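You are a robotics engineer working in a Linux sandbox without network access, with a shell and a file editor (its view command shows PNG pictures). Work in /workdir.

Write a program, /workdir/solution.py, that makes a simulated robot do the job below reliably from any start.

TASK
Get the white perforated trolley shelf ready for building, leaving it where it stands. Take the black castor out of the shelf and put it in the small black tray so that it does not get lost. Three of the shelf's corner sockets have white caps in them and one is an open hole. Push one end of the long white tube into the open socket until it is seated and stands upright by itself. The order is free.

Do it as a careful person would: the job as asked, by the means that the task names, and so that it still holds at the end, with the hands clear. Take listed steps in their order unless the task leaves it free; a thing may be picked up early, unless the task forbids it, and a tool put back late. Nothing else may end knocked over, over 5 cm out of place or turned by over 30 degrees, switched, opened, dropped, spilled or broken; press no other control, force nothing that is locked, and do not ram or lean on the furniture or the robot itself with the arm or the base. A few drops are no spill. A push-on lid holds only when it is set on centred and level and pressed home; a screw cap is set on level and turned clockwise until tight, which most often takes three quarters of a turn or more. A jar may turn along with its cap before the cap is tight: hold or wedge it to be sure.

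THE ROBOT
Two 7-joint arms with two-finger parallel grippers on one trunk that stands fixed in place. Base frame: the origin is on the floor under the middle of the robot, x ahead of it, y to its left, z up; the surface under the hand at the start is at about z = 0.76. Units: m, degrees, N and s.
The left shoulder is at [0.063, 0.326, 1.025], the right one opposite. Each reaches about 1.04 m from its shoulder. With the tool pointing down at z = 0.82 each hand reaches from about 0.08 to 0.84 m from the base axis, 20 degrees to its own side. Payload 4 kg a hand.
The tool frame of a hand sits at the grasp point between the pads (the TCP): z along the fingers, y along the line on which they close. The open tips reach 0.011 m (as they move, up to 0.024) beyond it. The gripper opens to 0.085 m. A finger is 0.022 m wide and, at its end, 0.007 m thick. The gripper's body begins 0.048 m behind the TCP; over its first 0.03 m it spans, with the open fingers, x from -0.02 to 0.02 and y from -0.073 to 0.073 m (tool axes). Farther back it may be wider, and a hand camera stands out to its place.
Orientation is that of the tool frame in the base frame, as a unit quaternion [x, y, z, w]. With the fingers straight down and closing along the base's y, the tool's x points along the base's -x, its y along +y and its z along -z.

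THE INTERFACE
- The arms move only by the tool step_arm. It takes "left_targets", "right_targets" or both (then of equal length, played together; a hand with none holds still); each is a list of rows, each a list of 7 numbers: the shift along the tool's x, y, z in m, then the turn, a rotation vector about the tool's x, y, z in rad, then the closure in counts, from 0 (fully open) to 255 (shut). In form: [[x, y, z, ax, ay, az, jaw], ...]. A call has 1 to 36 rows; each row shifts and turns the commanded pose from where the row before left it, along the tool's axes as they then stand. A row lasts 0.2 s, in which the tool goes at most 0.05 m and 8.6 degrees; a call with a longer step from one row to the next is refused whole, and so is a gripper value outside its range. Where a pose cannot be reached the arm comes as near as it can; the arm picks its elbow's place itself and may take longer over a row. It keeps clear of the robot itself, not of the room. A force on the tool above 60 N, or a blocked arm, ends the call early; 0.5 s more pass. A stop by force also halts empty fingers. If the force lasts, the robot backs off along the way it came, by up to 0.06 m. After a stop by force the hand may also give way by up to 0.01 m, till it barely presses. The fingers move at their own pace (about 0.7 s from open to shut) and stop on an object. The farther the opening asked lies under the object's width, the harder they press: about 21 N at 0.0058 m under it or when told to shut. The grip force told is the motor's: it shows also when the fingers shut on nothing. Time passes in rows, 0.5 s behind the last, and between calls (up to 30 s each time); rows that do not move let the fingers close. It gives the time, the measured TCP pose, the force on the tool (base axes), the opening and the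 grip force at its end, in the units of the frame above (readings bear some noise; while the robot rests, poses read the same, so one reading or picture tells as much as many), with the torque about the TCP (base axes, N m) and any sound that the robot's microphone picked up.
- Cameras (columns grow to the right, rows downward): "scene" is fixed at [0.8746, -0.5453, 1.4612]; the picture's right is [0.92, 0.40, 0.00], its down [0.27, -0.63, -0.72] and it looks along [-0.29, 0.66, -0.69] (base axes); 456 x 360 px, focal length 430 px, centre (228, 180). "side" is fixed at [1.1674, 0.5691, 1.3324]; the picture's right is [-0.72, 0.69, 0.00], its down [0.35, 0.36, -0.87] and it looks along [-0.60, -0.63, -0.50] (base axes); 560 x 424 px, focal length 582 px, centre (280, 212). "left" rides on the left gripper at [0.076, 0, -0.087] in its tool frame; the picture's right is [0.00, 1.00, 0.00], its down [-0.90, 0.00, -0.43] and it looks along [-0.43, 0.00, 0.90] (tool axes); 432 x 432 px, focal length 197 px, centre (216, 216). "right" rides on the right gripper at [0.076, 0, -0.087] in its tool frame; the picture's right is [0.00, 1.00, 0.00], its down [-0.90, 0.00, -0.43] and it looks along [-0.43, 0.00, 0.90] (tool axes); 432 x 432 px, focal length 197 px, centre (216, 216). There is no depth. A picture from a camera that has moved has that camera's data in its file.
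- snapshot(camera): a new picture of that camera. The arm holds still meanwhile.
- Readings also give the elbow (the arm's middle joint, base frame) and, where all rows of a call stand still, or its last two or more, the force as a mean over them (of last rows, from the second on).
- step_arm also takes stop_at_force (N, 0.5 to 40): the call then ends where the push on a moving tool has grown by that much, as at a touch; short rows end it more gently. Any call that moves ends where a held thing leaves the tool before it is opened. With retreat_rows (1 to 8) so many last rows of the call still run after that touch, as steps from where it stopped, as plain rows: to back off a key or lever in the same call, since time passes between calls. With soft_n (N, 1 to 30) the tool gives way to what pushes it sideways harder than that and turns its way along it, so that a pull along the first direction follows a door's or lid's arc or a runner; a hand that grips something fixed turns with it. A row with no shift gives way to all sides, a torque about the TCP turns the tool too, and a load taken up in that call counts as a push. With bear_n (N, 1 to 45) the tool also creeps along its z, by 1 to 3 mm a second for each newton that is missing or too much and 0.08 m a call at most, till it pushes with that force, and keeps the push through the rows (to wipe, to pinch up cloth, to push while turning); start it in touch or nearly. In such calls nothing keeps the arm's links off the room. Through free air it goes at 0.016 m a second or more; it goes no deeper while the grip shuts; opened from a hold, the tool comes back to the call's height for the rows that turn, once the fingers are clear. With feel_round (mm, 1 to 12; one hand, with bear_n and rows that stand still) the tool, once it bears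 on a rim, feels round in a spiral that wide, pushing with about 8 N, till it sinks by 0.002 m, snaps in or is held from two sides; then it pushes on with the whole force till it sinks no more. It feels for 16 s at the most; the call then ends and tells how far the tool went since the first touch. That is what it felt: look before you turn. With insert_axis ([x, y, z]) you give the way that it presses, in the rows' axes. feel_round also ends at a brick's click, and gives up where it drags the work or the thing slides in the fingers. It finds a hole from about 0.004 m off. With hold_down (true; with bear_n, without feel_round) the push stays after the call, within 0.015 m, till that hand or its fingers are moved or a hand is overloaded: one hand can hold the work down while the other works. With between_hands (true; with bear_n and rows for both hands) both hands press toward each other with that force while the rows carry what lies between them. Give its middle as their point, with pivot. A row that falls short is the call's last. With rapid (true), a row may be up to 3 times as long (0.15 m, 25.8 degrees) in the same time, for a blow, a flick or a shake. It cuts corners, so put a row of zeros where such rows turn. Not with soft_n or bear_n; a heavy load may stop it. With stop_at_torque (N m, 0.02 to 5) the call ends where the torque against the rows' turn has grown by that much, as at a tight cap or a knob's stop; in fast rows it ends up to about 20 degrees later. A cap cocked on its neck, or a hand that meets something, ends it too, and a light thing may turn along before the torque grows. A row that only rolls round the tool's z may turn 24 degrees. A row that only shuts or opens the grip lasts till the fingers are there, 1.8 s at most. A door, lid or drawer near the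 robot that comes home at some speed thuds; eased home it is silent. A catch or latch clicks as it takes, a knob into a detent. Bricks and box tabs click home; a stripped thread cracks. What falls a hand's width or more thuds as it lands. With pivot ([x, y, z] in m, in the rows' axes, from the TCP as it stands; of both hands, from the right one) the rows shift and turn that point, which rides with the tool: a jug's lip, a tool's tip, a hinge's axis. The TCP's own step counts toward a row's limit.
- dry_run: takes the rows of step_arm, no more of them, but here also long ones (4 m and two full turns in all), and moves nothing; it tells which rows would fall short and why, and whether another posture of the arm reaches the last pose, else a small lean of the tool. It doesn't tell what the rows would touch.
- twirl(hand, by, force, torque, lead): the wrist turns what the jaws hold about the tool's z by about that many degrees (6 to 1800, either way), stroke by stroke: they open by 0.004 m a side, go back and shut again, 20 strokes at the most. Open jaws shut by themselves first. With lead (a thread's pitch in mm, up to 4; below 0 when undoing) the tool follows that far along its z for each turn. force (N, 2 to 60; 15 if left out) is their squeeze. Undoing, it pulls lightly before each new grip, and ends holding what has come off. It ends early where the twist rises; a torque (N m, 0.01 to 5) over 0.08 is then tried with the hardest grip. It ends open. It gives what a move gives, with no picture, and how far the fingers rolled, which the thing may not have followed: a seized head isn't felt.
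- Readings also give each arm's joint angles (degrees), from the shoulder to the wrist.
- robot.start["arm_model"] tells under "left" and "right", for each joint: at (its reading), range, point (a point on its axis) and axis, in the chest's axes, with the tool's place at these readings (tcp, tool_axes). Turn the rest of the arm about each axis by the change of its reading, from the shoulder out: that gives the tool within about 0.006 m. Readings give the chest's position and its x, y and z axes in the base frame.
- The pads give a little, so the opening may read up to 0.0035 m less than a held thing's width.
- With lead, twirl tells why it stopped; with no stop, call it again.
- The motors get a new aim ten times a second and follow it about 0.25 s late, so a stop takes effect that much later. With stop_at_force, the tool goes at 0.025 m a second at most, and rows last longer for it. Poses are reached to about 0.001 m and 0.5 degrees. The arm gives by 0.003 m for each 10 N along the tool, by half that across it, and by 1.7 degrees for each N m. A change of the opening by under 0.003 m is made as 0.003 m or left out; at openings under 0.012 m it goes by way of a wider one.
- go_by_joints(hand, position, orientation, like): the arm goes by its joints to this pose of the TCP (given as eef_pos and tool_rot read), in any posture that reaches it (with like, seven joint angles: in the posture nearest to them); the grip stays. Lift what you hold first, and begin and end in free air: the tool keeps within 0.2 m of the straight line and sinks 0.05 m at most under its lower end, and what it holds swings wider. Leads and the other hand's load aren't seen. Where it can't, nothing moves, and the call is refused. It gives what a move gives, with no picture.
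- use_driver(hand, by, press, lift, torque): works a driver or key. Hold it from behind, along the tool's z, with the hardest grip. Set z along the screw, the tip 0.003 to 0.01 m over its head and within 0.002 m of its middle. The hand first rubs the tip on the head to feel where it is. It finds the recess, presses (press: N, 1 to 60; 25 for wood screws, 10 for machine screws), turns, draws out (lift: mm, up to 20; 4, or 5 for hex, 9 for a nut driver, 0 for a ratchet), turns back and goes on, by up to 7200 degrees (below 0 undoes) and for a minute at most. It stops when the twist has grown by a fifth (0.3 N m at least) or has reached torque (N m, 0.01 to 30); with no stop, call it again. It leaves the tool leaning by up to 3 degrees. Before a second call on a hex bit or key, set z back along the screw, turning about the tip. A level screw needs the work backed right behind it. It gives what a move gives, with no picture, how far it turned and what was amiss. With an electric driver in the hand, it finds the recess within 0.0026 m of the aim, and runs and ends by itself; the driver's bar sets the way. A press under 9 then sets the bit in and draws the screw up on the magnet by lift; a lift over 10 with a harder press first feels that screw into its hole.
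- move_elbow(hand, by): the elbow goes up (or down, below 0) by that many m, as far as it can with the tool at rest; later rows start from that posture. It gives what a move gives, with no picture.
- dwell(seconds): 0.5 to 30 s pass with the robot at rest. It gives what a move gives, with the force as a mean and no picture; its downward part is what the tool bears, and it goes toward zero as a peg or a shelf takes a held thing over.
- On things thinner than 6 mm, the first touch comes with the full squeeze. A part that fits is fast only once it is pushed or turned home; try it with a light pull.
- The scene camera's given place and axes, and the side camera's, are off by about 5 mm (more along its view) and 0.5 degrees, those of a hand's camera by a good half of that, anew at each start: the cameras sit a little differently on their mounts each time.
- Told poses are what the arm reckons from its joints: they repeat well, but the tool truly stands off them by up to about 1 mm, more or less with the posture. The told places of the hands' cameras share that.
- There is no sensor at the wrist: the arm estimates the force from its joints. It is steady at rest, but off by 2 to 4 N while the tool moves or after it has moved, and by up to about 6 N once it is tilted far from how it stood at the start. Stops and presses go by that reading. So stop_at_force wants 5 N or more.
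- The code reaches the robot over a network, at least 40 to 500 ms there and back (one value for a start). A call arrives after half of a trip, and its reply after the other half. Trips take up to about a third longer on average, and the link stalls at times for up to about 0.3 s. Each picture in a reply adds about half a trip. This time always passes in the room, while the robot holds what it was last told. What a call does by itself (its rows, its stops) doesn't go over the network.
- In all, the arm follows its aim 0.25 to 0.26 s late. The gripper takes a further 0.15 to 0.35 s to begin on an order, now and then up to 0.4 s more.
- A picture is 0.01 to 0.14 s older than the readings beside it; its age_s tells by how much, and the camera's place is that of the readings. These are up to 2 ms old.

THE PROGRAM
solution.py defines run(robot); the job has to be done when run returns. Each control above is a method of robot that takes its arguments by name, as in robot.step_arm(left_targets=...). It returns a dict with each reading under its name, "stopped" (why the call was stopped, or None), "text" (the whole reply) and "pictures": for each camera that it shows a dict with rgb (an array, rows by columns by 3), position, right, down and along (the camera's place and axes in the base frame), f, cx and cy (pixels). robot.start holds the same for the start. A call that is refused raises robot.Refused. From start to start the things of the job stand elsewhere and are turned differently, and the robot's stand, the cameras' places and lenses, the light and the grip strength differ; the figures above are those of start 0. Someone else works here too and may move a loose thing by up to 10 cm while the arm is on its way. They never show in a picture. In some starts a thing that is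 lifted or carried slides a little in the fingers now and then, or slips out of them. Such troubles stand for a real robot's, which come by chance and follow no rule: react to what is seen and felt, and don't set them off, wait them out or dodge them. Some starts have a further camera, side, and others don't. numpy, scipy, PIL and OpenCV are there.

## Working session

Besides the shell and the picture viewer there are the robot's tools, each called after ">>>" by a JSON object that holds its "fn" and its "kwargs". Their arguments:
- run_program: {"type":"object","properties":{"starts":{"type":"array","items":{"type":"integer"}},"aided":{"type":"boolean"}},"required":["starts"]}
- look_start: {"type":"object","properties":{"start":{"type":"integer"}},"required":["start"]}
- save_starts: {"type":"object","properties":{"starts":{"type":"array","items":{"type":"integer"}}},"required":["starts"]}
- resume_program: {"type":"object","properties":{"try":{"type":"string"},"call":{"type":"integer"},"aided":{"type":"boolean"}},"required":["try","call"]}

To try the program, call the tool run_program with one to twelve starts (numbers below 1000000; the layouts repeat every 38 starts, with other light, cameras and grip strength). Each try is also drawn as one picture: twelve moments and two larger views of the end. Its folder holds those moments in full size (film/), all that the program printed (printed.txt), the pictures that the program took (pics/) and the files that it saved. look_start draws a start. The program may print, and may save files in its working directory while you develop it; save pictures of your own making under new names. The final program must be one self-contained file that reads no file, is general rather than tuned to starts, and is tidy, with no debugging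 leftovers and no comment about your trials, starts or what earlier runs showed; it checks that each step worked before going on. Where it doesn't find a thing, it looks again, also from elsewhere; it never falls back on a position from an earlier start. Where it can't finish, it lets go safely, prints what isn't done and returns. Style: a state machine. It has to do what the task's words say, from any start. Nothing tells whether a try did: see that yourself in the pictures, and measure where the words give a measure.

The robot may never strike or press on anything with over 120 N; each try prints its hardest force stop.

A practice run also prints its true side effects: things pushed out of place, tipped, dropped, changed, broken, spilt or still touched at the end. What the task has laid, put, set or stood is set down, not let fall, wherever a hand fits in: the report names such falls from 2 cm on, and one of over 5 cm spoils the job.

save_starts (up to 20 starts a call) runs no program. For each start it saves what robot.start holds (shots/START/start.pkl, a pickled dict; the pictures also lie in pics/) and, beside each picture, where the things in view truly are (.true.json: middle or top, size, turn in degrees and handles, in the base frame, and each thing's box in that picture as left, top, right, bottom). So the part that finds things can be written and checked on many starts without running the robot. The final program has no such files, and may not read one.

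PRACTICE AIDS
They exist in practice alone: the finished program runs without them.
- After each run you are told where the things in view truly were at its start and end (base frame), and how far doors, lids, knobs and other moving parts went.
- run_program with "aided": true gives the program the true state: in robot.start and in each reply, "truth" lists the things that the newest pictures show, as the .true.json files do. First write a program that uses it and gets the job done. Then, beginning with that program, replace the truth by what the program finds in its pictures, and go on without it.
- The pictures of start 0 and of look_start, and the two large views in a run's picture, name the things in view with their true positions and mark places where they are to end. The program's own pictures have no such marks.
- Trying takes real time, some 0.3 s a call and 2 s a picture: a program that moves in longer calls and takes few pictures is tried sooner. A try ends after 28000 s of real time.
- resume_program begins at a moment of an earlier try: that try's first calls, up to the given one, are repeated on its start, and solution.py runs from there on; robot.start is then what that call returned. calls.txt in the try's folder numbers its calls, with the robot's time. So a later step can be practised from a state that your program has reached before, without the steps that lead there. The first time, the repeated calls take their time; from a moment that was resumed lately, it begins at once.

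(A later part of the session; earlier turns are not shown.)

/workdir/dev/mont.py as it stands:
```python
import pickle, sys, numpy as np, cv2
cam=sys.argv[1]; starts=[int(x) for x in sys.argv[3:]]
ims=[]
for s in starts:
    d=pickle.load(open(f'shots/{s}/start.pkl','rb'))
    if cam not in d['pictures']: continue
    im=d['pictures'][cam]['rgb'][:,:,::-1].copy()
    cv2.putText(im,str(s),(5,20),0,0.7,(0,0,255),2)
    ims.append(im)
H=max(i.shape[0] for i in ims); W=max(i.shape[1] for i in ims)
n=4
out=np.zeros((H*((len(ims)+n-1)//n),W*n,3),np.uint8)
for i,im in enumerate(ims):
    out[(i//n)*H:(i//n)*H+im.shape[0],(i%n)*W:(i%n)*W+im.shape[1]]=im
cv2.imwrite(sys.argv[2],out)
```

```bash
cd /workdir; cat > dev/summ.py <<'E'
import pickle, json, sys, glob, os, numpy as np
for s in sorted(int(x) for x in os.listdir('shots')):
    if s<int(sys.argv[1]): continue
    d=pickle.load(open(f'shots/{s}/start.pkl','rb'))
    th={}
    for f in glob.glob(f'shots/{s}/pics/*.true.json'):
        for t in json.load(open(f))['things']:
            th[t['name']]=t
    def g(k):
        t=th.get(k)
        return None if t is None else (t.get('centre',t.get('top'))[:2],t.get('yaw'))
    print(s, len(d['pictures']), 'L',np.round(d['left_eef_pos'],2),'R', np.round(d['right_eef_pos'],2), 'cast',g('castor'),'tray',g('make-up tray'),'tube',g('plastic tube'),'sock',[ (k[12:22],v['top']) for k,v in th.items() if 'socket' in k], 'f',d['pictures']['left']['f'],d['pictures']['left']['rgb'].shape)
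E
python3 dev/summ.py 18;python3 dev/mont.py scene dev/m2.png 12 13 15 16 18 20 21 22 23 24 25 26; python3 dev/mont.py scene dev/m3.png 27 28 29 30 31 32 33 34 35 36 37 19
```

```text
18 4 L [0.52 0.27 1.05] R [ 0.33 -0.55  1.06] cast ([0.67, -0.104], -90.0) tray ([0.875, 0.08], -91.0) tube ([0.67, 0.17], 89.0) sock [('near right', [0.591, 0.07, 0.778])] f 197.0 (432, 432, 3)
19 4 L [0.43 0.16 1.07] R [ 0.5  -0.22  1.06] cast ([0.67, -0.154], -90.0) tray ([0.896, 0.028], 35.0) tube ([0.67, 0.12], 89.0) sock [('near right', [0.591, 0.02, 0.778])] f 197.0 (432, 432, 3)
20 4 L [0.45 0.11 1.05] R [ 0.45 -0.3   1.03] cast ([0.67, -0.204], -90.0) tray ([0.884, -0.184], 36.0) tube ([0.67, 0.07], 89.0) sock [('near right', [0.59, -0.03, 0.778])] f 197.0 (432, 432, 3)
21 4 L [0.41 0.22 1.1 ] R [ 0.52 -0.16  1.  ] cast ([0.72, -0.104], -90.0) tray ([0.876, 0.069], 169.0) tube ([0.72, 0.17], 89.0) sock [('near right', [0.641, 0.07, 0.778])] f 197.0 (432, 432, 3)
22 4 L [0.48 0.26 1.05] R [ 0.42 -0.18  1.1 ] cast ([0.67, -0.104], -90.0) tray ([0.886, 0.033], 37.0) tube ([0.67, 0.17], 89.0) sock [('near right', [0.591, 0.07, 0.778])] f 197.0 (432, 432, 3)
23 4 L [0.41 0.21 1.1 ] R [ 0.49 -0.23  1.  ] cast ([0.72, -0.154], -90.0) tray ([0.912, -0.046], -27.0) tube ([0.72, 0.12], 89.0) sock [('near right', [0.641, 0.02, 0.778])] f 197.0 (432, 432, 3)
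24 4 L [0.49 0.24 1.03] R [ 0.42 -0.18  1.09] cast ([0.72, -0.104], -90.0) tray ([0.941, -0.11], -43.0) tube ([0.72, 0.17], 89.0) sock [('near right', [0.641, 0.07, 0.778])] f 197.0 (432, 432, 3)
25 4 L [0.43 0.16 1.07] R [ 0.49 -0.24  1.02] cast ([0.67, -0.154], -90.0) tray ([0.862, -0.046], -139.0) tube ([0.67, 0.12], 89.0) sock [('near right', [0.591, 0.02, 0.778])] f 197.0 (432, 432, 3)
26 4 L [0.52 0.17 1.03] R [ 0.48 -0.26  1.03] cast ([0.72, -0.154], -90.0) tray ([0.875, -0.224], 11.0) tube ([0.72, 0.12], 89.0) sock [('near right', [0.641, 0.02, 0.778])] f 197.0 (432, 432, 3)
27 4 L [0.43 0.17 1.1 ] R [ 0.49 -0.24  1.04] cast ([0.67, -0.154], -90.0) tray ([0.844, -0.131], -69.0) tube ([0.67, 0.12], 89.0) sock [('near right', [0.591, 0.02, 0.778])] f 197.0 (432, 432, 3)
28 4 L [0.51 0.2  1.05] R [ 0.4  -0.23  1.1 ] cast ([0.72, -0.154], -90.0) tray ([0.929, -0.158], 38.0) tube ([0.72, 0.12], 89.0) sock [('near right', [0.641, 0.02, 0.778])] f 197.0 (432, 432, 3)
29 4 L [0.5  0.22 1.01] R [ 0.49 -0.23  1.07] cast ([0.72, -0.154], -90.0) tray ([0.885, -0.132], 174.0) tube ([0.72, 0.12], 89.0) sock [('near right', [0.641, 0.02, 0.778])] f 197.0 (432, 432, 3)
30 4 L [0.44 0.14 1.08] R [ 0.51 -0.2   1.05] cast ([0.62, -0.154], -90.0) tray ([0.789, -0.178], 9.0) tube ([0.62, 0.12], 89.0) sock [('near right', [0.541, 0.02, 0.778])] f 197.0 (432, 432, 3)
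31 4 L [0.43 0.17 1.1 ] R [ 0.49 -0.23  1.03] cast ([0.72, -0.204], -90.0) tray ([0.949, -0.083], 6.0) tube ([0.72, 0.07], 89.0) sock [('near right', [0.64, -0.03, 0.778])] f 197.0 (432, 432, 3)
32 4 L [0.47 0.28 1.07] R [ 0.44 -0.14  1.09] cast ([0.62, -0.104], -90.0) tray ([0.78, 0.03], 164.0) tube ([0.62, 0.17], 89.0) sock [('near right', [0.541, 0.07, 0.778])] f 197.0 (432, 432, 3)
33 4 L [0.42 0.2  1.09] R [ 0.52 -0.17  1.02] cast ([0.67, -0.154], -90.0) tray ([0.869, 0.037], -32.0) tube ([0.67, 0.12], 89.0) sock [('near right', [0.591, 0.02, 0.778])] f 197.0 (432, 432, 3)
34 4 L [0.42 0.18 1.07] R [ 0.48 -0.25  1.04] cast ([0.62, -0.204], -90.0) tray ([0.839, 0.064], 52.0) tube ([0.62, 0.07], 89.0) sock [('near right', [0.54, -0.03, 0.778])] f 197.0 (432, 432, 3)
35 4 L [0.47 0.27 1.05] R [ 0.53 -0.12  1.01] cast ([0.62, -0.104], -90.0) tray ([0.847, 0.114], 64.0) tube ([0.62, 0.17], 89.0) sock [('near right', [0.541, 0.07, 0.778])] f 197.0 (432, 432, 3)
36 4 L [0.42 0.19 1.08] R [ 0.43 -0.16  1.06] cast ([0.72, -0.104], -90.0) tray ([0.948, 0.088], 109.0) tube ([0.72, 0.17], 89.0) sock [('near right', [0.641, 0.07, 0.778])] f 197.0 (432, 432, 3)
37 4 L [0.51 0.19 1.03] R [ 0.48 -0.26  1.06] cast ([0.67, -0.154], -90.0) tray ([0.847, -0.061], -105.0) tube ([0.67, 0.12], 89.0) sock [('near right', [0.591, 0.02, 0.778])] f 197.0 (432, 432, 3)
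```

View /workdir/dev/m2.png

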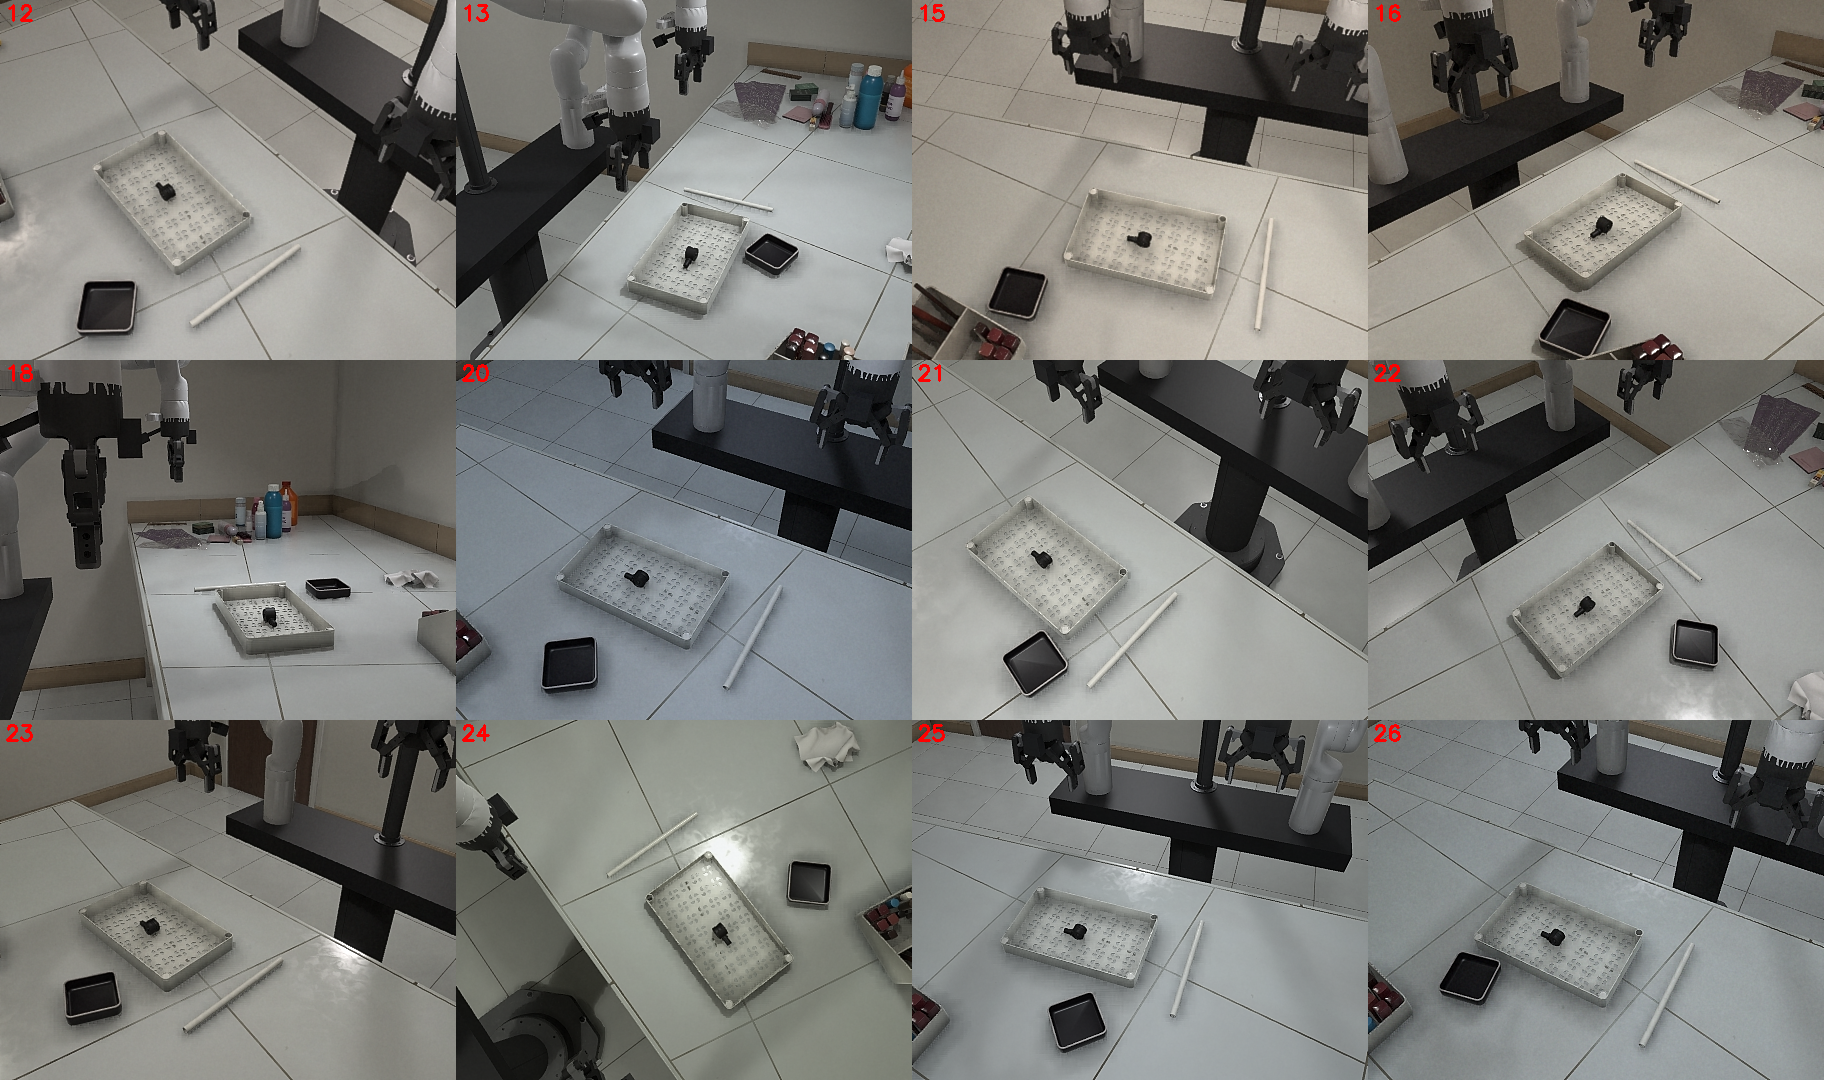

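```bash
cd /workdir; cat > dev/base.py <<'E'
import numpy as np, pickle, time
from scipy.spatial.transform import Rotation as Rot
np.set_printoptions(precision=4, suppress=True, linewidth=160)
def tool(z, y):
    z=np.array(z,float); z/=np.linalg.norm(z)
    y=np.array(y,float); y-=z*(y@z); y/=np.linalg.norm(y)
    return np.column_stack([np.cross(y,z),y,z])
class B:
    def __init__(s,robot):
        s.r=robot; s.last=robot.start; s.jaw={'left':0,'right':0}; s.n=0
    def pose(s,h):
        return np.array(s.last[h+'_eef_pos']), Rot.from_quat(s.last[h+'_tool_rot']).as_matrix()
    def rows(s,h,p1,R1,step=0.04,ang=7.5,p0=None,R0=None):
        if p0 is None: p0,R0=s.pose(h)
        rv=Rot.from_matrix(R0.T@R1).as_rotvec()
        n=int(max(1,np.ceil(np.linalg.norm(p1-p0)/step),np.ceil(np.degrees(np.linalg.norm(rv))/ang)))
        out=[]
        for i in range(n):
            R=R0@Rot.from_rotvec(rv*i/n).as_matrix()
            out.append([*map(float,R.T@(p1-p0)/n),*map(float,rv/n),s.jaw[h]])
        return out
    def step(s,h,rows,**k):
        t=time.time()
        s.last=s.r.step_arm(**{h+'_targets':rows},**k)
        s.dt=time.time()-t
        return s.last
    def move(s,h,p,R=None,step=0.04,ang=7.5,**k):
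        p=np.array(p,float)
        if R is None: R=s.pose(h)[1]
        rows=s.rows(h,p,R,step,ang)
        for i in range(0,len(rows),36):
            s.step(h,rows[i:i+36],**k)
        q,Q=s.pose(h)
        L=s.last
        print('move',h,p,'err',(q-p)*1000,'ang %.2f'%np.degrees(Rot.from_matrix(R.T@Q).magnitude()),'stop',L['stopped'],'F',L[h+'_wrist_force'],'w',L[h+'_grip_width'],'q',L[h+'_joint angles'],'t',L['time_s'],list(L['pictures']),'%.1f'%s.dt)
    def grip(s,h,j):
        s.jaw[h]=j
        s.step(h,[[0,0,0,0,0,0,j]])
        print('grip',h,j,s.last[h+'_grip_width'],s.last[h+'_finger_force'],s.last['time_s'])
    def snap(s,c,name=None):
        r=s.r.snapshot(camera=c)
        s.n+=1
        pickle.dump(r,open('snap_%02d_%s.pkl'%(s.n,name or c),'wb'))
        return r
    def truth(s,name,src=None):
        for t in (src or s.last).get('truth',[]):
            if name==t['name'] or (name=='socket' and name in t['name']): return t
E
cat dev/base.py > solution.py; cat >> solution.py <<'E'
def run(robot):
    b=B(robot)
    print(type(robot.start.get('truth')), [m for m in dir(robot) if not m.startswith('_')])
    sock=np.array(b.truth('socket')['top']); cas=np.array(b.truth('castor')['centre'])
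    D=tool([0,0,-1],[0,1,0])
    b.move('right',[cas[0],cas[1]+0.02,0.95],D)
    print(b.last['text'])
    r=b.snap('right'); print(r['text'], r.keys())
    b.move('right',[cas[0],cas[1]+0.02,0.83],D); b.snap('right')
    b.move('right',[cas[0],cas[1]+0.02,0.83],tool([0,0,-1],[1,0,0])); b.snap('right')
    b.move('right',[cas[0],cas[1]-0.02,0.82],tool([0,1,-1],[-1,0,0])); b.snap('right')
    b.move('right',[0.45,-0.3,1.0],D)
    b.move('left',[sock[0]+0.04,sock[1],0.90],D); b.snap('left')
    b.move('left',[sock[0]+0.06,sock[1],0.82],D); b.snap('left')
    b.move('left',[sock[0],sock[1]+0.1,0.82],D); b.snap('left')
    for j in (50,100,150,200,230,255,0):
        b.grip('left',j); b.snap('left')
E
```

```text
(no output)
```

>>> {"fn": "run_program", "kwargs": {"starts": [0], "aided": true}}

```text
start 0: the program ran to its end; ended at 37 s after 29 calls; force stops 0; side effects: none; picture: runs/003_start0/film.png
truly, at the start (base frame, m): castor middle [0.67, -0.104, 0.77], turned -90.0 degrees; make-up tray middle [0.888, -0.084, 0.772], turned -1.0 degrees; plastic tube middle [0.67, 0.17, 0.766], turned 89.0 degrees; single tray near right corner socket top [0.591, 0.07, 0.778], turned -90.0 degrees; end cap middle [0.591, -0.21, 0.786], turned -90.0 degrees; first castor wheel middle [0.67, -0.076, 0.779], turned to -94.9 degrees (shut 0.0, open 360.0); first castor swivel middle [0.67, -0.082, 0.777], turned to 0.0 degrees (shut 0.0, open 360.0); shelf tray middle [0.67, -0.07, 0.777], turned -90.0 degrees; end cap middle [0.749, 0.07, 0.786], turned -90.0 degrees; end cap middle [0.749, -0.21, 0.786], turned -90.0 degrees
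truly, at the end (base frame, m): castor middle [0.67, -0.104, 0.77], turned -90.0 degrees; make-up tray middle [0.888, -0.084, 0.772], turned -1.0 degrees; plastic tube middle [0.67, 0.17, 0.766], turned 89.0 degrees; single tray near right corner socket top [0.591, 0.07, 0.778], turned -90.0 degrees; end cap middle [0.749, 0.07, 0.786], turned -90.0 degrees; shelf tray middle [0.67, -0.07, 0.777], turned -90.0 degrees; first castor wheel middle [0.67, -0.076, 0.779], turned to -94.9 degrees (shut 0.0, open 360.0); first castor swivel middle [0.67, -0.082, 0.777], turned to 0.0 degrees (shut 0.0, open 360.0); end cap middle [0.591, -0.21, 0.786], turned -90.0 degrees; end cap middle [0.749, -0.21, 0.786], turned -90.0 degrees
truly, parts that move: first castor wheel turns from 0 (shut) to 360 (open) degrees: -94.9 at the start, -94.9 to -94.9 on the way, -94.9 at the end; first castor swivel turns from 0 (shut) to 360 (open) degrees: 0 at the start, 0 to 0 on the way, 0 at the end
<class 'list'> ['Refused', 'start']
move right [ 0.67  -0.084  0.95 ] err [-0.5 -0.3 -1.3] ang 0.23 stop None F [-0.5, 1.1, -1.0] w 0.0852 q [13.5, 57.7, -31.5, 35.9, 26.1, 90.8, 148.6] t 2.1 [] 0.8
time_s: 2.1
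left_eef_pos: [0.479, 0.2572, 1.043]
left_tool_rot: [0.0, 1.0, -0.001, 0.001]
left_wrist_force: [-0.2, -0.1, 0.7]
left_ft_torque: [-0.08, -0.08, -0.03]
left_grip_width: 0.0852
left_finger_force: 0.1
left_joint angles: [139.6, -38.6, 93.8, 89.1, 38.5, 88.2, 134.0]
left_elbow: [0.2641, 0.4879, 1.3579]
right_eef_pos: [0.6695, -0.0843, 0.9487]
right_tool_rot: [0.0, 1.0, 0.0, -0.002]
right_wrist_force: [-0.5, 1.1, -1.0]
right_ft_torque: [-0.14, -0.36, 0.06]
right_grip_width: 0.0852
right_finger_force: 0.0
right_joint angles: [13.5, 57.7, -31.5, 35.9, 26.1, 90.8, 148.6]
right_elbow: [0.406, -0.2528, 1.2517]
right joints allow a turn about the tool's z of: [340.0, -30.0]
chest position: [-0.0001, 0.0001, 1.0247]
chest axes: [[1.0, 0.0, 0.0], [0.0, 1.0, 0.0], [0.0, 0.0, 1.0]]
taken dict_keys(['stopped', 'text', 'taken', 'truth', 'pictures'])
move right [ 0.67  -0.084  0.83 ] err [ 0.9 -0.5  0.4] ang 0.11 stop None F [-1.1, 0.7, -0.6] w 0.0852 q [11.4, 62.4, -30.3, 49.0, 27.7, 74.1, 145.2] t 4.1 [] 0.6
move right [ 0.67  -0.084  0.83 ] err [0.5 0.5 1.2] ang 0.27 stop None F [-0.9, 0.8, -1.4] w 0.0852 q [17.4, 59.7, -12.7, 49.5, 11.7, 71.7, 62.3] t 7.8 [] 1.0
move right [ 0.67  -0.124  0.82 ] err [-1.4 27.4  6.2] ang 123.78 stop None F [-1.7, 1.6, -0.2] w 0.0852 q [14.3, 81.6, -11.0, 3.5, -3.3, 109.9, 19.3] t 10.7 [] 1.0
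move right [ 0.45 -0.3   1.  ] err [ 0.4 -0.9  0.5] ang 0.71 stop None F [0.0, 0.4, -0.6] w 0.0852 q [-23.8, 17.4, -36.2, 98.4, 10.9, 67.4, 165.3] t 16.1 [] 1.5
move left [0.631 0.07  0.9  ] err [-12.2  16.7  11.6] ang 0.16 stop None F [-1.3, 1.3, 2.6] w 0.0852 q [175.3, -68.8, 94.9, 61.4, 69.1, 95.8, 123.1] t 19.0 [] 1.1
move left [0.651 0.07  0.82 ] err [-27.4  16.9  82.7] ang 0.53 stop None F [-1.5, 0.5, 0.5] w 0.0852 q [175.4, -69.6, 95.5, 61.0, 69.7, 95.1, 123.1] t 20.4 [] 0.3
move left [0.591 0.17  0.82 ] err [-0.2  0.1 -1. ] ang 0.23 stop None F [1.2, 1.2, 3.0] w 0.0852 q [160.9, -74.2, 96.5, 82.6, 73.4, 85.6, 118.0] t 22.4 [] 0.6
grip left 50 0.0684 0.0 24.3
grip left 100 0.0524 0.0 26.2
grip left 150 0.0352 0.1 28.2
grip left 200 0.0184 0.0 30.0
grip left 230 0.0084 0.1 31.9
grip left 255 0.0 16.8 33.7
grip left 0 0.0852 0.0 36.2
```

```bash
cd /workdir; ls runs/003_start0 runs/003_start0/pics runs/003_start0/film; cat runs/003_start0/calls.txt | head -12; cat > dev/grid.py <<'E'
import sys, cv2, numpy as np
out=sys.argv[1]; n=int(sys.argv[2]); sc=float(sys.argv[3]); fs=sys.argv[4:]
ims=[]
for f in fs:
    im=cv2.imread(f); im=cv2.resize(im,None,fx=sc,fy=sc,interpolation=cv2.INTER_CUBIC)
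    cv2.putText(im,f.split('/')[-1][:-4],(5,15),0,0.5,(0,0,255),1); ims.append(im)
H=max(i.shape[0] for i in ims); W=max(i.shape[1] for i in ims)
o=np.zeros((H*((len(ims)+n-1)//n),W*n,3),np.uint8)
for i,im in enumerate(ims): o[(i//n)*H:(i//n)*H+im.shape[0],(i%n)*W:(i%n)*W+im.shape[1]]=im
cv2.imwrite(out,o)
E
python3 dev/grid.py dev/g.png 4 1 $(ls runs/003_start0/pics/*.png | grep -v 000_ | head -12)
```

```text
runs/003_start0:
calls.txt
film
film.png
pics
printed.txt
snap_01_right.pkl
snap_02_right.pkl
snap_03_right.pkl
snap_04_right.pkl
snap_05_left.pkl
snap_06_left.pkl
snap_07_left.pkl
snap_08_left.pkl
snap_09_left.pkl
snap_10_left.pkl
snap_11_left.pkl
snap_12_left.pkl
snap_13_left.pkl
snap_14_left.pkl
solution.py

runs/003_start0/film:
00_0s.png
01_8s.png
02_8s.png
03_16s.png
04_16s.png
05_22s.png
06_22s.png
07_28s.png
08_28s.png
09_34s.png
10_34s.png
11_37s.png

runs/003_start0/pics:
000_left.json
000_left.png
000_right.json
000_right.png
000_scene.json
000_scene.png
000_side.json
000_side.png
002_right.json
002_right.png
004_right.json
004_right.png
007_right.json
007_right.png
009_right.json
009_right.png
013_left.json
013_left.png
015_left.json
015_left.png
018_left.json
018_left.png
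020_left.json
020_left.png
022_left.json
022_left.png
025_left.json
025_left.png
027_left.json
027_left.png
029_left.json
029_left.png
032_left.json
032_left.png
034_left.json
034_left.png
1 2.1 s step_arm
2 2.4 s snapshot
3 4.1 s step_arm
4 4.4 s snapshot
5 7.8 s step_arm
6 8.0 s snapshot
7 10.7 s step_arm
8 11.0 s snapshot
9 16.1 s step_arm
10 19.0 s step_arm
11 19.3 s snapshot
12 20.4 s step_arm
```

View /workdir/dev/g.png

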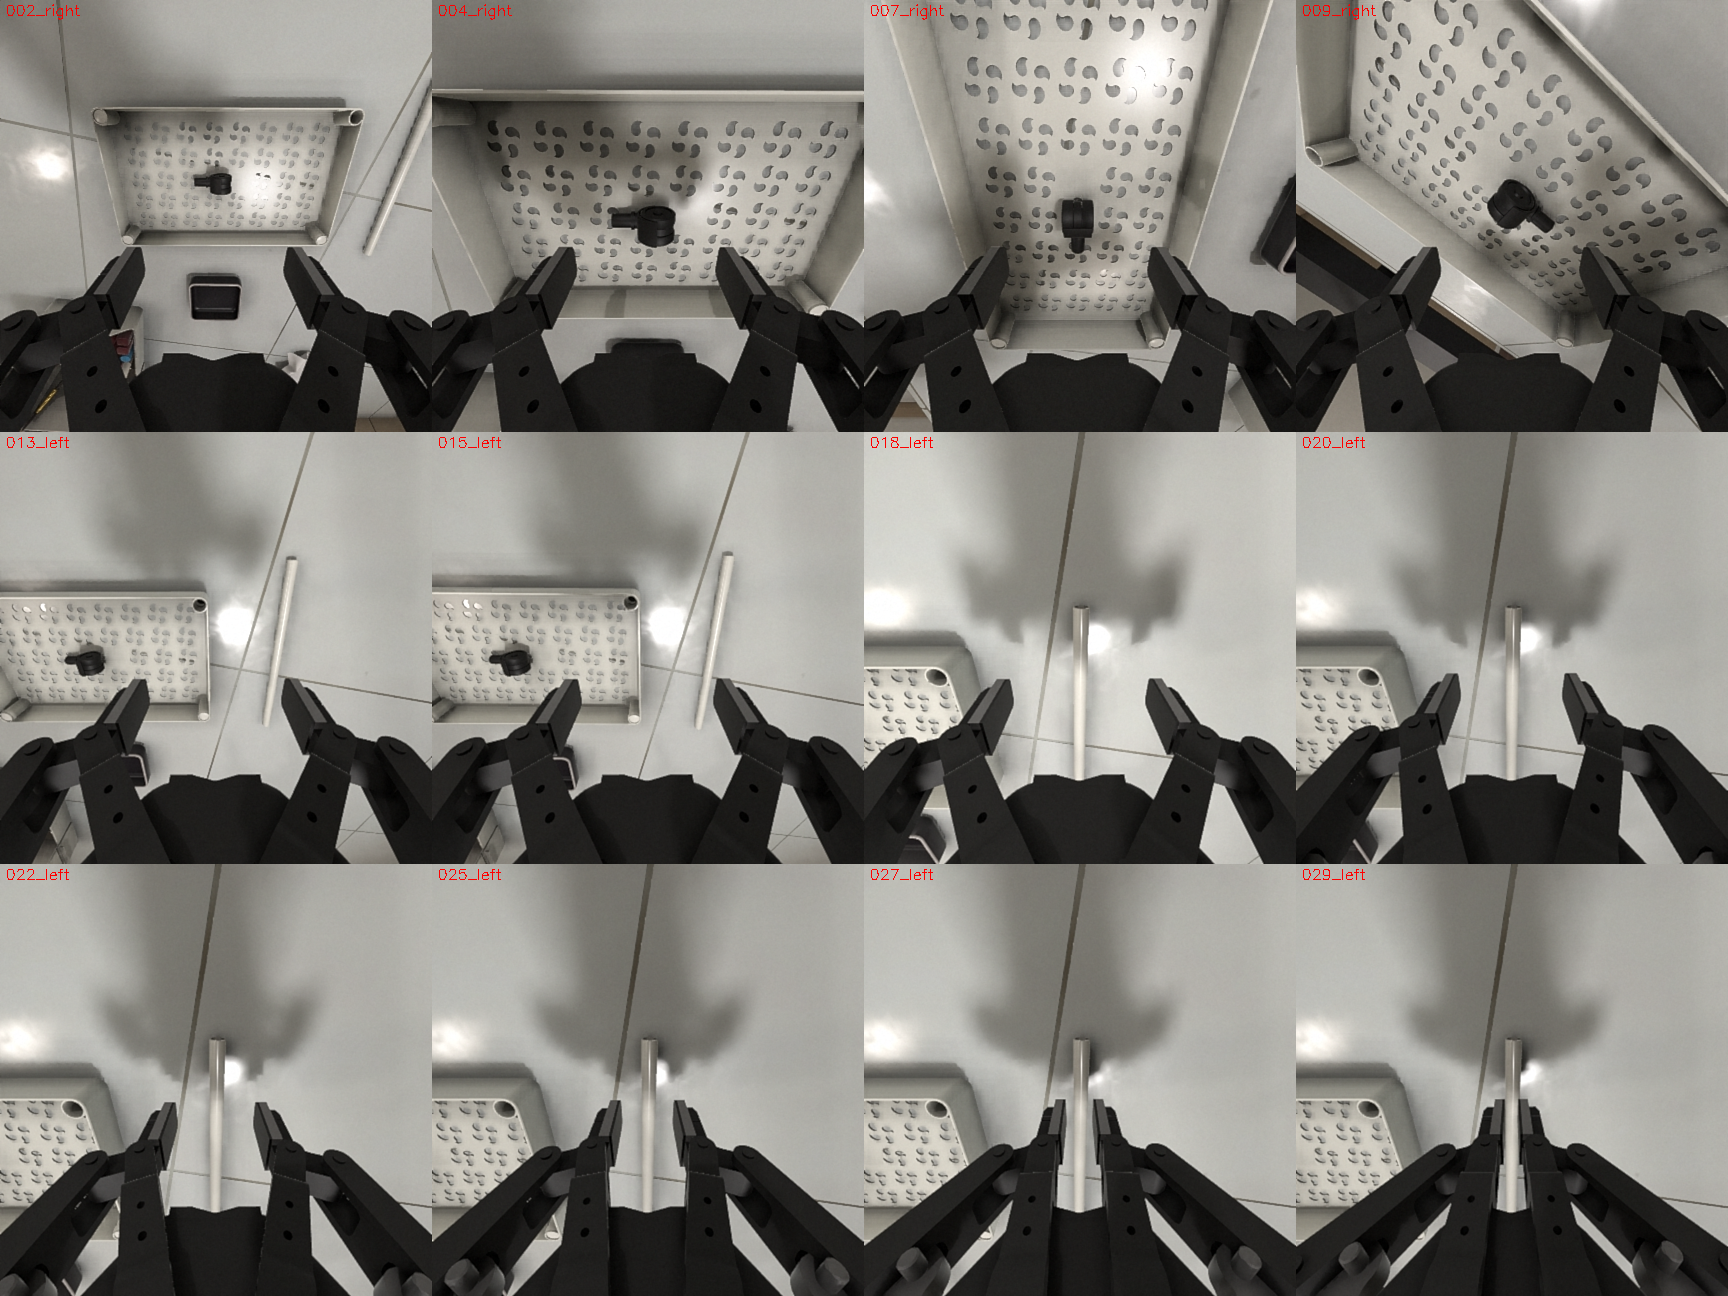

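```bash
cd /workdir; python3 - <<'E'
import pickle, numpy as np
for s in range(38):
    d=pickle.load(open(f'shots/{s}/start.pkl','rb'))
    print(s,np.round(d['left_joint angles']).astype(int),np.round(d['right_joint angles']).astype(int), np.round(d['left_tool_rot'],2),np.round(d['right_tool_rot'],2), d['pictures']['scene']['rgb'].shape[:2], d['pictures']['scene']['f'])
E
python3 - <<'E'
import cv2, numpy as np
a=cv2.imread('/workdir/runs/003_start0/pics/018_left.png')[200:300,20:130]
b=cv2.imread('/workdir/runs/003_start0/pics/013_left.png')[150:200,175:230]
c=cv2.imread('/workdir/runs/003_start0/pics/004_right.png')[180:280,160:270]
d=cv2.imread('/workdir/runs/003_start0/pics/007_right.png')[175:275,160:270]
e=cv2.imread('/workdir/runs/003_start0/pics/009_right.png')[155:255,170:280]
f=cv2.imread('/workdir/runs/003_start0/pics/018_left.png')[150:250,165:275]
r=[cv2.resize(x,(440,400),interpolation=cv2.INTER_CUBIC) for x in (a,b,f,c,d,e)]
for i in (3,4,5): r[i]=(255*(r[i]/255.)**0.5).astype(np.uint8)
cv2.imwrite('/workdir/dev/g.png',np.vstack([np.hstack(r[:3]),np.hstack(r[3:])]))
E
```

```text
0 [140 -39  94  89  38  88 134] [ -1  20 -40  82  13  82 141] [ 0.  1. -0.  0.] [0. 1. 0. 0.] (360, 456) 430.1
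1 [ -3  21 -43  84  15  81 139] [-36  33 -76  85  32  86 140] [0. 1. 0. 0.] [0. 1. 0. 0.] (360, 456) 494.5
2 [-12  24 -38  84  15  77 153] [ 16  21 -24  72   8  88 142] [0. 1. 0. 0.] [0. 1. 0. 0.] (360, 456) 439.5
3 [-11  26 -38  86  16  74 151] [-14  15 -47  86  11  83 147] [0. 1. 0. 0.] [0. 1. 0. 0.] (360, 456) 457.5
4 [-19  24 -47  81  17  83 153] [ -3  33 -41  78  21  77 142] [0. 1. 0. 0.] [0. 1. 0. 0.] (360, 456) 408.9
5 [ -5  17 -39  86  11  81 146] [-36  20 -74  87  19  88 141] [0. 1. 0. 0.] [0. 1. 0. 0.] (360, 456) 414.5
6 [ -8  16 -23  82   6  83 165] [ -9  31 -47  76  22  83 143] [0. 1. 0. 0.] [0. 1. 0. 0.] (360, 456) 491.0
7 [ -7  20 -25  89   9  73 161] [ -4  18 -41  81  12  85 143] [0. 1. 0. 0.] [0. 1. 0. 0.] (360, 456) 452.4
8 [ 12  18 -22  79   7  85 146] [-40  36 -82  89  36  86 137] [0. 1. 0. 0.] [0. 1. 0. 0.] (360, 456) 459.2
9 [ -7  28 -39  79  17  79 148] [-11  31 -47  80  22  79 144] [0. 1. 0. 0.] [0. 1. 0. 0.] (360, 456) 398.3
10 [-12  26 -40  86  17  73 150] [-16  30 -52  82  24  79 143] [-0.  1.  0.  0.] [-0.  1.  0. -0.] (360, 456) 395.4
11 [-15  23 -39  86  15  76 154] [ -7  19 -44  85  14  81 142] [0. 1. 0. 0.] [0. 1. 0. 0.] (360, 456) 413.9
12 [-38  33 -72  92  32  78 141] [-20  32 -56  87  27  75 141] [0. 1. 0. 0.] [0. 1. 0. 0.] (360, 456) 484.7
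13 [ -7  22 -30  82  11  79 157] [  1  33 -36  77  19  76 143] [ 0.  1.  0. -0.] [0. 1. 0. 0.] (360, 456) 494.5
14 [  9  20 -29  76  10  86 143] [ -8  18 -44  86  13  81 144] [-0.  1.  0.  0.] [ 0.  1.  0. -0.] (360, 456) 424.6
15 [  0  20 -38  86  12  78 141] [-41  40 -84  93  40  84 134] [-0.  1. -0.  0.] [0. 1. 0. 0.] (360, 456) 471.6
16 [  3  27 -26  78  12  78 152] [-38  34 -80  86  34  88 140] [0. 1. 0. 0.] [0. 1. 0. 0.] (360, 456) 443.8
17 [ -9  32 -48  77  24  82 142] [-13  31 -51  79  24  81 143] [0. 1. 0. 0.] [0. 1. 0. 0.] (360, 456) 462.8
18 [-31  40 -75  78  38  90 140] [ -29    6   11   98   -1   76 -140] [0. 1. 0. 0.] [ 0.  1. -0.  0.] (360, 456) 494.5
19 [ -1  17 -36  85  10  81 145] [-20  29 -57  78  24  85 144] [0. 1. 0. 0.] [0. 1. 0. 0.] (360, 456) 494.5
20 [  7  22 -32  83  12  78 140] [-46  38 -88  92  38  87 136] [0. 1. 0. 0.] [0. 1. 0. 0.] (360, 456) 481.5
21 [-37  21 -77  87  20  88 140] [ -4  32 -40  80  21  76 143] [ 0.  1. -0.  0.] [-0.  1.  0. -0.] (360, 456) 465.3
22 [-24  22 -47  87  16  78 156] [-16  18 -54  83  14  86 143] [0. 1. 0. 0.] [0. 1. 0. 0.] (360, 456) 392.2
23 [ -4   9 -26  87   4  85 157] [-25  33 -61  88  29  77 140] [0. 1. 0. 0.] [0. 1. 0. 0.] (360, 456) 463.1
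24 [-24  28 -56  86  23  79 146] [-19  19 -58  85  16  85 142] [0. 1. 0. 0.] [0. 1. 0. 0.] (360, 456) 463.9
25 [ -1  16 -34  87   9  80 147] [-24  29 -57  87  24  78 146] [0. 1. 0. 0.] [0. 1. 0. 0.] (360, 456) 410.7
26 [ -4  30 -39  77  18  80 146] [-33  33 -71  88  31  82 140] [0. 1. 0. 0.] [0. 1. 0. 0.] (360, 456) 459.1
27 [  0  14 -31  82   7  86 150] [-29  32 -67  85  30  83 141] [0. 1. 0. 0.] [0. 1. 0. 0.] (360, 456) 478.6
28 [ -8  27 -40  78  17  81 149] [-40  18 -75  89  17  87 144] [0. 1. 0. 0.] [0. 1. 0. 0.] (360, 456) 494.5
29 [-12  27 -40  86  17  74 150] [-27  32 -68  79  29  88 141] [0. 1. 0. 0.] [ 0.  1. -0.  0.] (360, 456) 391.7
30 [ -2  19 -41  81  13  84 142] [-13  29 -50  78  22  83 145] [0. 1. 0. 0.] [0. 1. 0. 0.] (360, 456) 377.7
31 [ -3  15 -36  81   9  86 147] [-26  33 -65  84  30  82 140] [0. 1. 0. 0.] [0. 1. 0. 0.] (360, 456) 454.5
32 [-29  22 -54  84  17  84 156] [  3  19 -34  79  10  85 143] [ 0.  1. -0.  0.] [0. 1. 0. 0.] (360, 456) 380.4
33 [-11  12 -39  87   8  83 152] [ -8  31 -45  78  22  80 143] [0. 1. 0. 0.] [0. 1. 0. 0.] (360, 456) 476.4
34 [ -2  14 -32  87   8  80 150] [-31  33 -70  86  31  83 140] [0. 1. 0. 0.] [-0.  1. -0.  0.] (360, 456) 491.2
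35 [-33  26 -63  87  24  81 149] [  6  34 -34  72  18  79 142] [0. 1. 0. 0.] [0. 1. 0. 0.] (360, 456) 470.3
36 [ -5  13 -33  88   7  81 152] [ -7  19 -44  88  13  79 143] [-0.  1. -0.  0.] [0. 1. 0. 0.] (360, 456) 445.9
37 [ -8  27 -39  79  17  79 148] [-34  34 -76  84  33  88 139] [0. 1. 0. 0.] [0. 1. 0. 0.] (360, 456) 399.2
```

View /workdir/dev/g.png

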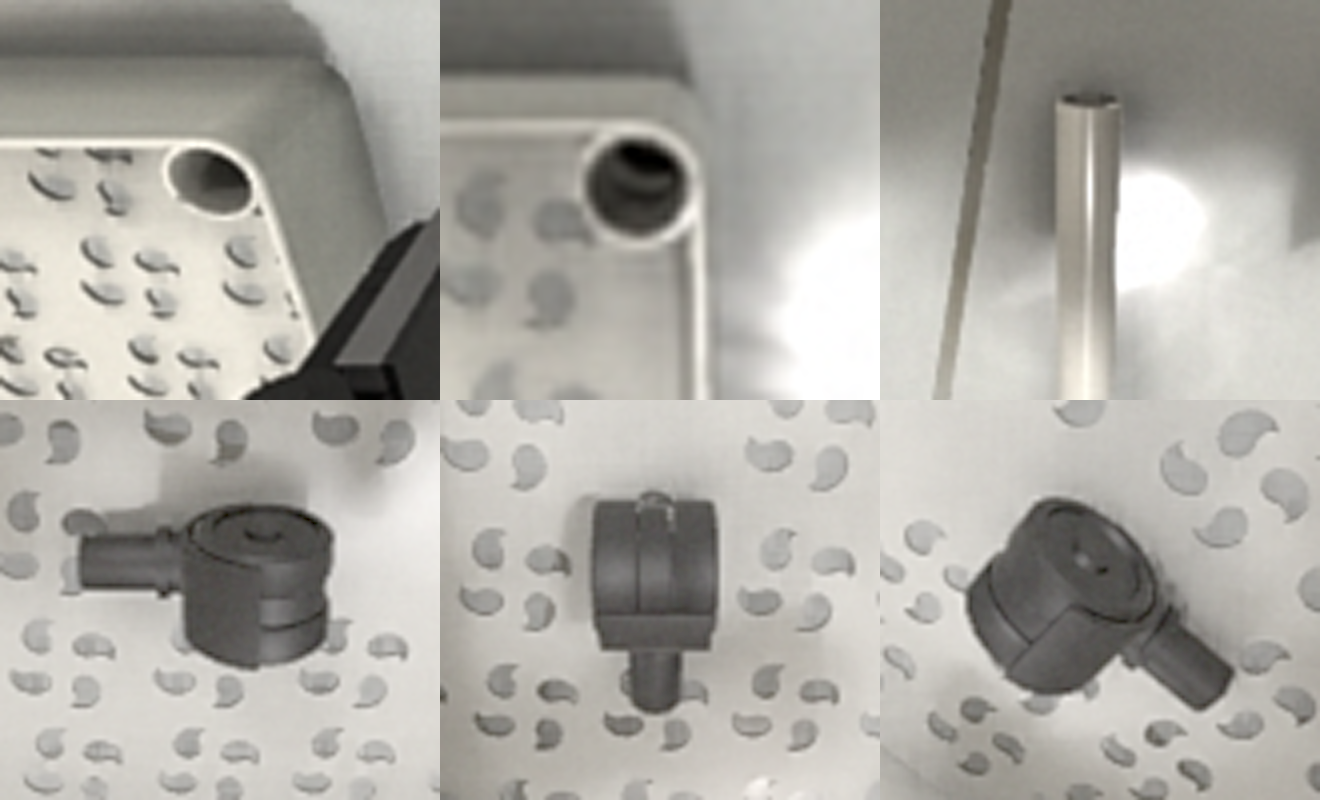

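```bash
cd /workdir; cat > dev/kin.py <<'E'
import numpy as np, pickle
from scipy.spatial.transform import Rotation as Rot
np.set_printoptions(precision=4, suppress=True, linewidth=160)
def rot(a,t):
    K=np.array([[0,-a[2],a[1]],[a[2],0,-a[0]],[-a[1],a[0],0]])
    return np.eye(3)+np.sin(t)*K+(1-np.cos(t))*K@K
class Kin:
    def __init__(s,start,h):
        m=start['arm_model'][h]
        s.at=np.radians(m['at']); s.rng=np.radians(m['range'])
        s.c=np.array(start['chest position'])
        s.pt=np.array(m['point'])+s.c; s.ax=np.array(m['axis']); s.ax/=np.linalg.norm(s.ax,axis=1)[:,None]
        s.tcp=np.array(m['tcp'])+s.c; s.R=np.array(m['tool_axes']).T
    def fk(s,q):
        R=np.eye(3); t=np.zeros(3); P=[];A=[]
        for i in range(7):
            p=R@s.pt[i]+t; a=R@s.ax[i]; P.append(p); A.append(a)
            Ri=rot(a,q[i]-s.at[i]); R=Ri@R; t=Ri@(t-p)+p
        return R@s.tcp+t, R@s.R, np.array(P), np.array(A)
    def ik(s,p,R,q,it=60,margin=np.radians(4)):
        q=q.copy()
        lo=s.rng[:,0]+margin; hi=s.rng[:,1]-margin; mid=(lo+hi)/2; half=(hi-lo)/2
        for k in range(it):
            x,X,P,A=s.fk(q)
            e=np.r_[p-x,0.3*Rot.from_matrix(R@X.T).as_rotvec()]
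            J=np.vstack([np.cross(A,x-P).T,0.3*A.T])
            Ji=J.T@np.linalg.inv(J@J.T+1e-4*np.eye(6))
            u=(q-mid)/half
            dq=Ji@e+(np.eye(7)-Ji@J)@(-0.3*u**5)*(k<it-10)
            dq*=min(1,0.3/np.abs(dq).max())
            q=np.clip(q+dq,lo,hi)
        x,X,P,A=s.fk(q)
        return q,np.linalg.norm(np.r_[p-x,0.3*Rot.from_matrix(R@X.T).as_rotvec()])
def tool(z, y):
    z=np.array(z,float); z/=np.linalg.norm(z)
    y=np.array(y,float); y-=z*(y@z); y/=np.linalg.norm(y)
    return np.column_stack([np.cross(y,z),y,z])
def dirn(az,down):
    az,down=np.radians([az,down]); return np.array([np.cos(az)*np.cos(down),np.sin(az)*np.cos(down),-np.sin(down)])
def aim(az,down,cam_up=False):
    a=np.radians(az); y=np.array([-np.sin(a),np.cos(a),0])
    return tool(dirn(az,down),-y if cam_up else y)
E
cat > dev/t1.py <<'E'
import sys; sys.path.insert(0,'dev')
from kin import *
d=pickle.load(open('shots/3/start.pkl','rb'))
for h in ('left','right'):
    k=Kin(d,h); x,X,P,A=k.fk(np.zeros(7)); print(h,x,X,P,A,sep='\n')
k=Kin(d,'right'); print(k.fk(np.radians([14.3, 81.6, -11.0, 3.5, -3.3, 109.9, 19.3]))[0])
def test(h,p,R,lab):
    k=Kin(d,h); best=[]
    for q0 in ([-10,30,-40,80,15,80,150],[-10,30,-40,80,15,80,-30],[-10,30,-40,80,15,80,-150],[-10,60,-40,80,15,-60,0],[-10,60,-40,80,15,-60,150],[-10,60,-40,80,-90,-60,90],[-10,60,-40,80,90,60,60]):
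        q,e=k.ik(np.array(p),R,np.radians(q0))
        if e<1e-3: best.append(np.round(np.degrees(q)).astype(int).tolist())
    print(lab,h,p,best[:4])
for s in ([0.541,0.07],[0.641,-0.03]):
  for az in (0,-30,-60,-90):
    for dn in (0,30):
        test('left',s+[0.87],aim(az,dn),f'az{az} dn{dn} camdown')
E
python3 dev/t1.py
```

```text
left
[0.0601 0.3287 2.0694]
[[-1.     -0.0001  0.0001]
 [ 0.0001 -1.      0.0001]
 [ 0.0001  0.0001  1.    ]]
[[0.0601 0.33   0.8964]
 [0.0601 0.3354 1.0248]
 [0.0601 0.3418 1.2352]
 [0.0601 0.3354 1.4456]
 [0.0601 0.3291 1.654 ]
 [0.0601 0.3288 1.7599]
 [0.0601 0.3287 1.9274]]
[[ 0.      0.     -1.    ]
 [ 0.0001  1.      0.    ]
 [ 0.      0.      1.    ]
 [ 0.0001  1.     -0.    ]
 [ 0.0001  0.      1.    ]
 [ 0.0001  1.     -0.0001]
 [ 0.0001  0.0001  1.    ]]
right
[ 0.06   -0.3287  2.0694]
[[-1.     -0.     -0.    ]
 [ 0.     -1.     -0.0001]
 [-0.     -0.0001  1.    ]]
[[ 0.0601 -0.33    0.8964]
 [ 0.0601 -0.3354  1.0248]
 [ 0.0601 -0.3417  1.2352]
 [ 0.06   -0.3354  1.4455]
 [ 0.06   -0.329   1.654 ]
 [ 0.0599 -0.3289  1.7599]
 [ 0.06   -0.3286  1.9274]]
[[ 0.      0.      1.    ]
 [-0.0001  1.      0.    ]
 [ 0.0001 -0.     -1.    ]
 [ 0.      1.      0.0001]
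 [ 0.      0.     -1.    ]
 [ 0.      1.      0.    ]
 [ 0.      0.0001 -1.    ]]
[ 0.669  -0.0971  0.826 ]
az0 dn0 camdown left [0.541, 0.07, 0.87] [[81, 75, 31, 127, 118, 70, -29], [100, 91, 56, 127, -56, -41, 131], [82, 75, 31, 127, 118, 69, -29]]
az0 dn30 camdown left [0.541, 0.07, 0.87] [[44, 43, -9, 128, 123, 60, 13], [15, 58, -52, 127, -55, -89, -147], [16, 57, -50, 127, -56, -87, -148], [15, 58, -52, 127, -55, -89, -147]]
az-30 dn0 camdown left [0.541, 0.07, 0.87] [[77, 104, 60, 139, -31, -98, 97], [-21, 104, -55, 136, 34, -94, -102], [-21, 104, -55, 136, 34, -94, -102], [-21, 104, -55, 136, 34, -94, -102]]
az-30 dn30 camdown left [0.541, 0.07, 0.87] [[72, 66, 70, 140, 30, -78, 118], [-17, 73, -70, 137, -24, -75, -112], [-17, 71, -69, 137, -24, -74, -113], [-17, 73, -70, 137, -24, -75, -112]]
az-60 dn0 camdown left [0.541, 0.07, 0.87] [[-52, 116, -77, 122, 16, -13, -77], [-49, 106, -68, 122, 51, -20, -117], [-50, 110, -71, 122, 42, -17, -106], [-32, 81, -40, 122, -112, 56, 29]]
az-60 dn30 camdown left [0.541, 0.07, 0.87] [[37, 52, 46, 127, 62, -84, 151], [-39, 77, -74, 124, -32, -23, -70], [-38, 71, -68, 124, -14, -19, -91], [-39, 77, -74, 124, -33, -23, -69]]
az-90 dn0 camdown left [0.541, 0.07, 0.87] [[-30, 79, -40, 93, -57, 60, -27], [-37, 87, -53, 93, -42, 49, -38], [-34, 83, -47, 93, -50, 54, -32], [-33, 83, -46, 93, 130, -55, 148]]
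az-90 dn30 camdown left [0.541, 0.07, 0.87] [[-26, 59, -41, 99, -42, 40, -54], [-34, 68, -58, 98, -15, 32, -75], [-18, 54, -27, 99, -57, 48, -43], [-18, 54, -27, 99, 124, -48, 136]]
az0 dn0 camdown left [0.641, -0.03, 0.87] [[73, 73, 30, 101, 116, 60, -6], [31, 76, -33, 100, -35, -104, -151], [97, 106, 82, 102, -50, -8, 122], [73, 73, 30, 101, 116, 61, -5]]
az0 dn30 camdown left [0.641, -0.03, 0.87] [[57, 50, 13, 101, 109, 36, 28], [20, 62, -49, 99, -57, -77, -129], [34, 53, -23, 100, -65, -59, -140], [19, 64, -52, 99, -56, -79, -128]]
az-30 dn0 camdown left [0.641, -0.03, 0.87] [[76, 92, 62, 117, -22, -76, 114], [-8, 95, -61, 114, 21, -82, -114], [-8, 95, -61, 114, 21, -82, -115], [-8, 95, -61, 114, 21, -82, -114]]
az-30 dn30 camdown left [0.641, -0.03, 0.87] [[74, 68, 68, 114, 32, -54, 105], [-7, 73, -68, 112, -31, -61, -105], [-6, 70, -65, 112, -30, -58, -108], [-7, 74, -70, 112, -31, -61, -103]]
az-60 dn0 camdown left [0.641, -0.03, 0.87] [[39, 77, 40, 105, 25, -107, 144], [-31, 115, -87, 102, 14, -12, -79], [-30, 107, -78, 102, 46, -17, -118], [-30, 111, -82, 102, 35, -14, -103]]
az-60 dn30 camdown left [0.641, -0.03, 0.87] [[42, 55, 41, 104, 58, -68, 134], [-21, 74, -68, 102, -39, -14, -71], [-19, 70, -62, 102, -22, -11, -92], [-22, 76, -71, 102, -46, -17, -62]]
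az-90 dn0 camdown left [0.641, -0.03, 0.87] [[-14, 84, -41, 70, -60, 61, -40], [-19, 90, -55, 69, -43, 52, -48], [-16, 85, -45, 70, -55, 58, -42], [-9, 80, -29, 70, 109, -68, 144]]
az-90 dn30 camdown left [0.641, -0.03, 0.87] [[-9, 65, -37, 74, -39, 45, -68], [-15, 71, -53, 73, -17, 40, -82], [0, 61, -17, 74, -59, 54, -58], [7, 59, -5, 74, 111, -61, 126]]
```

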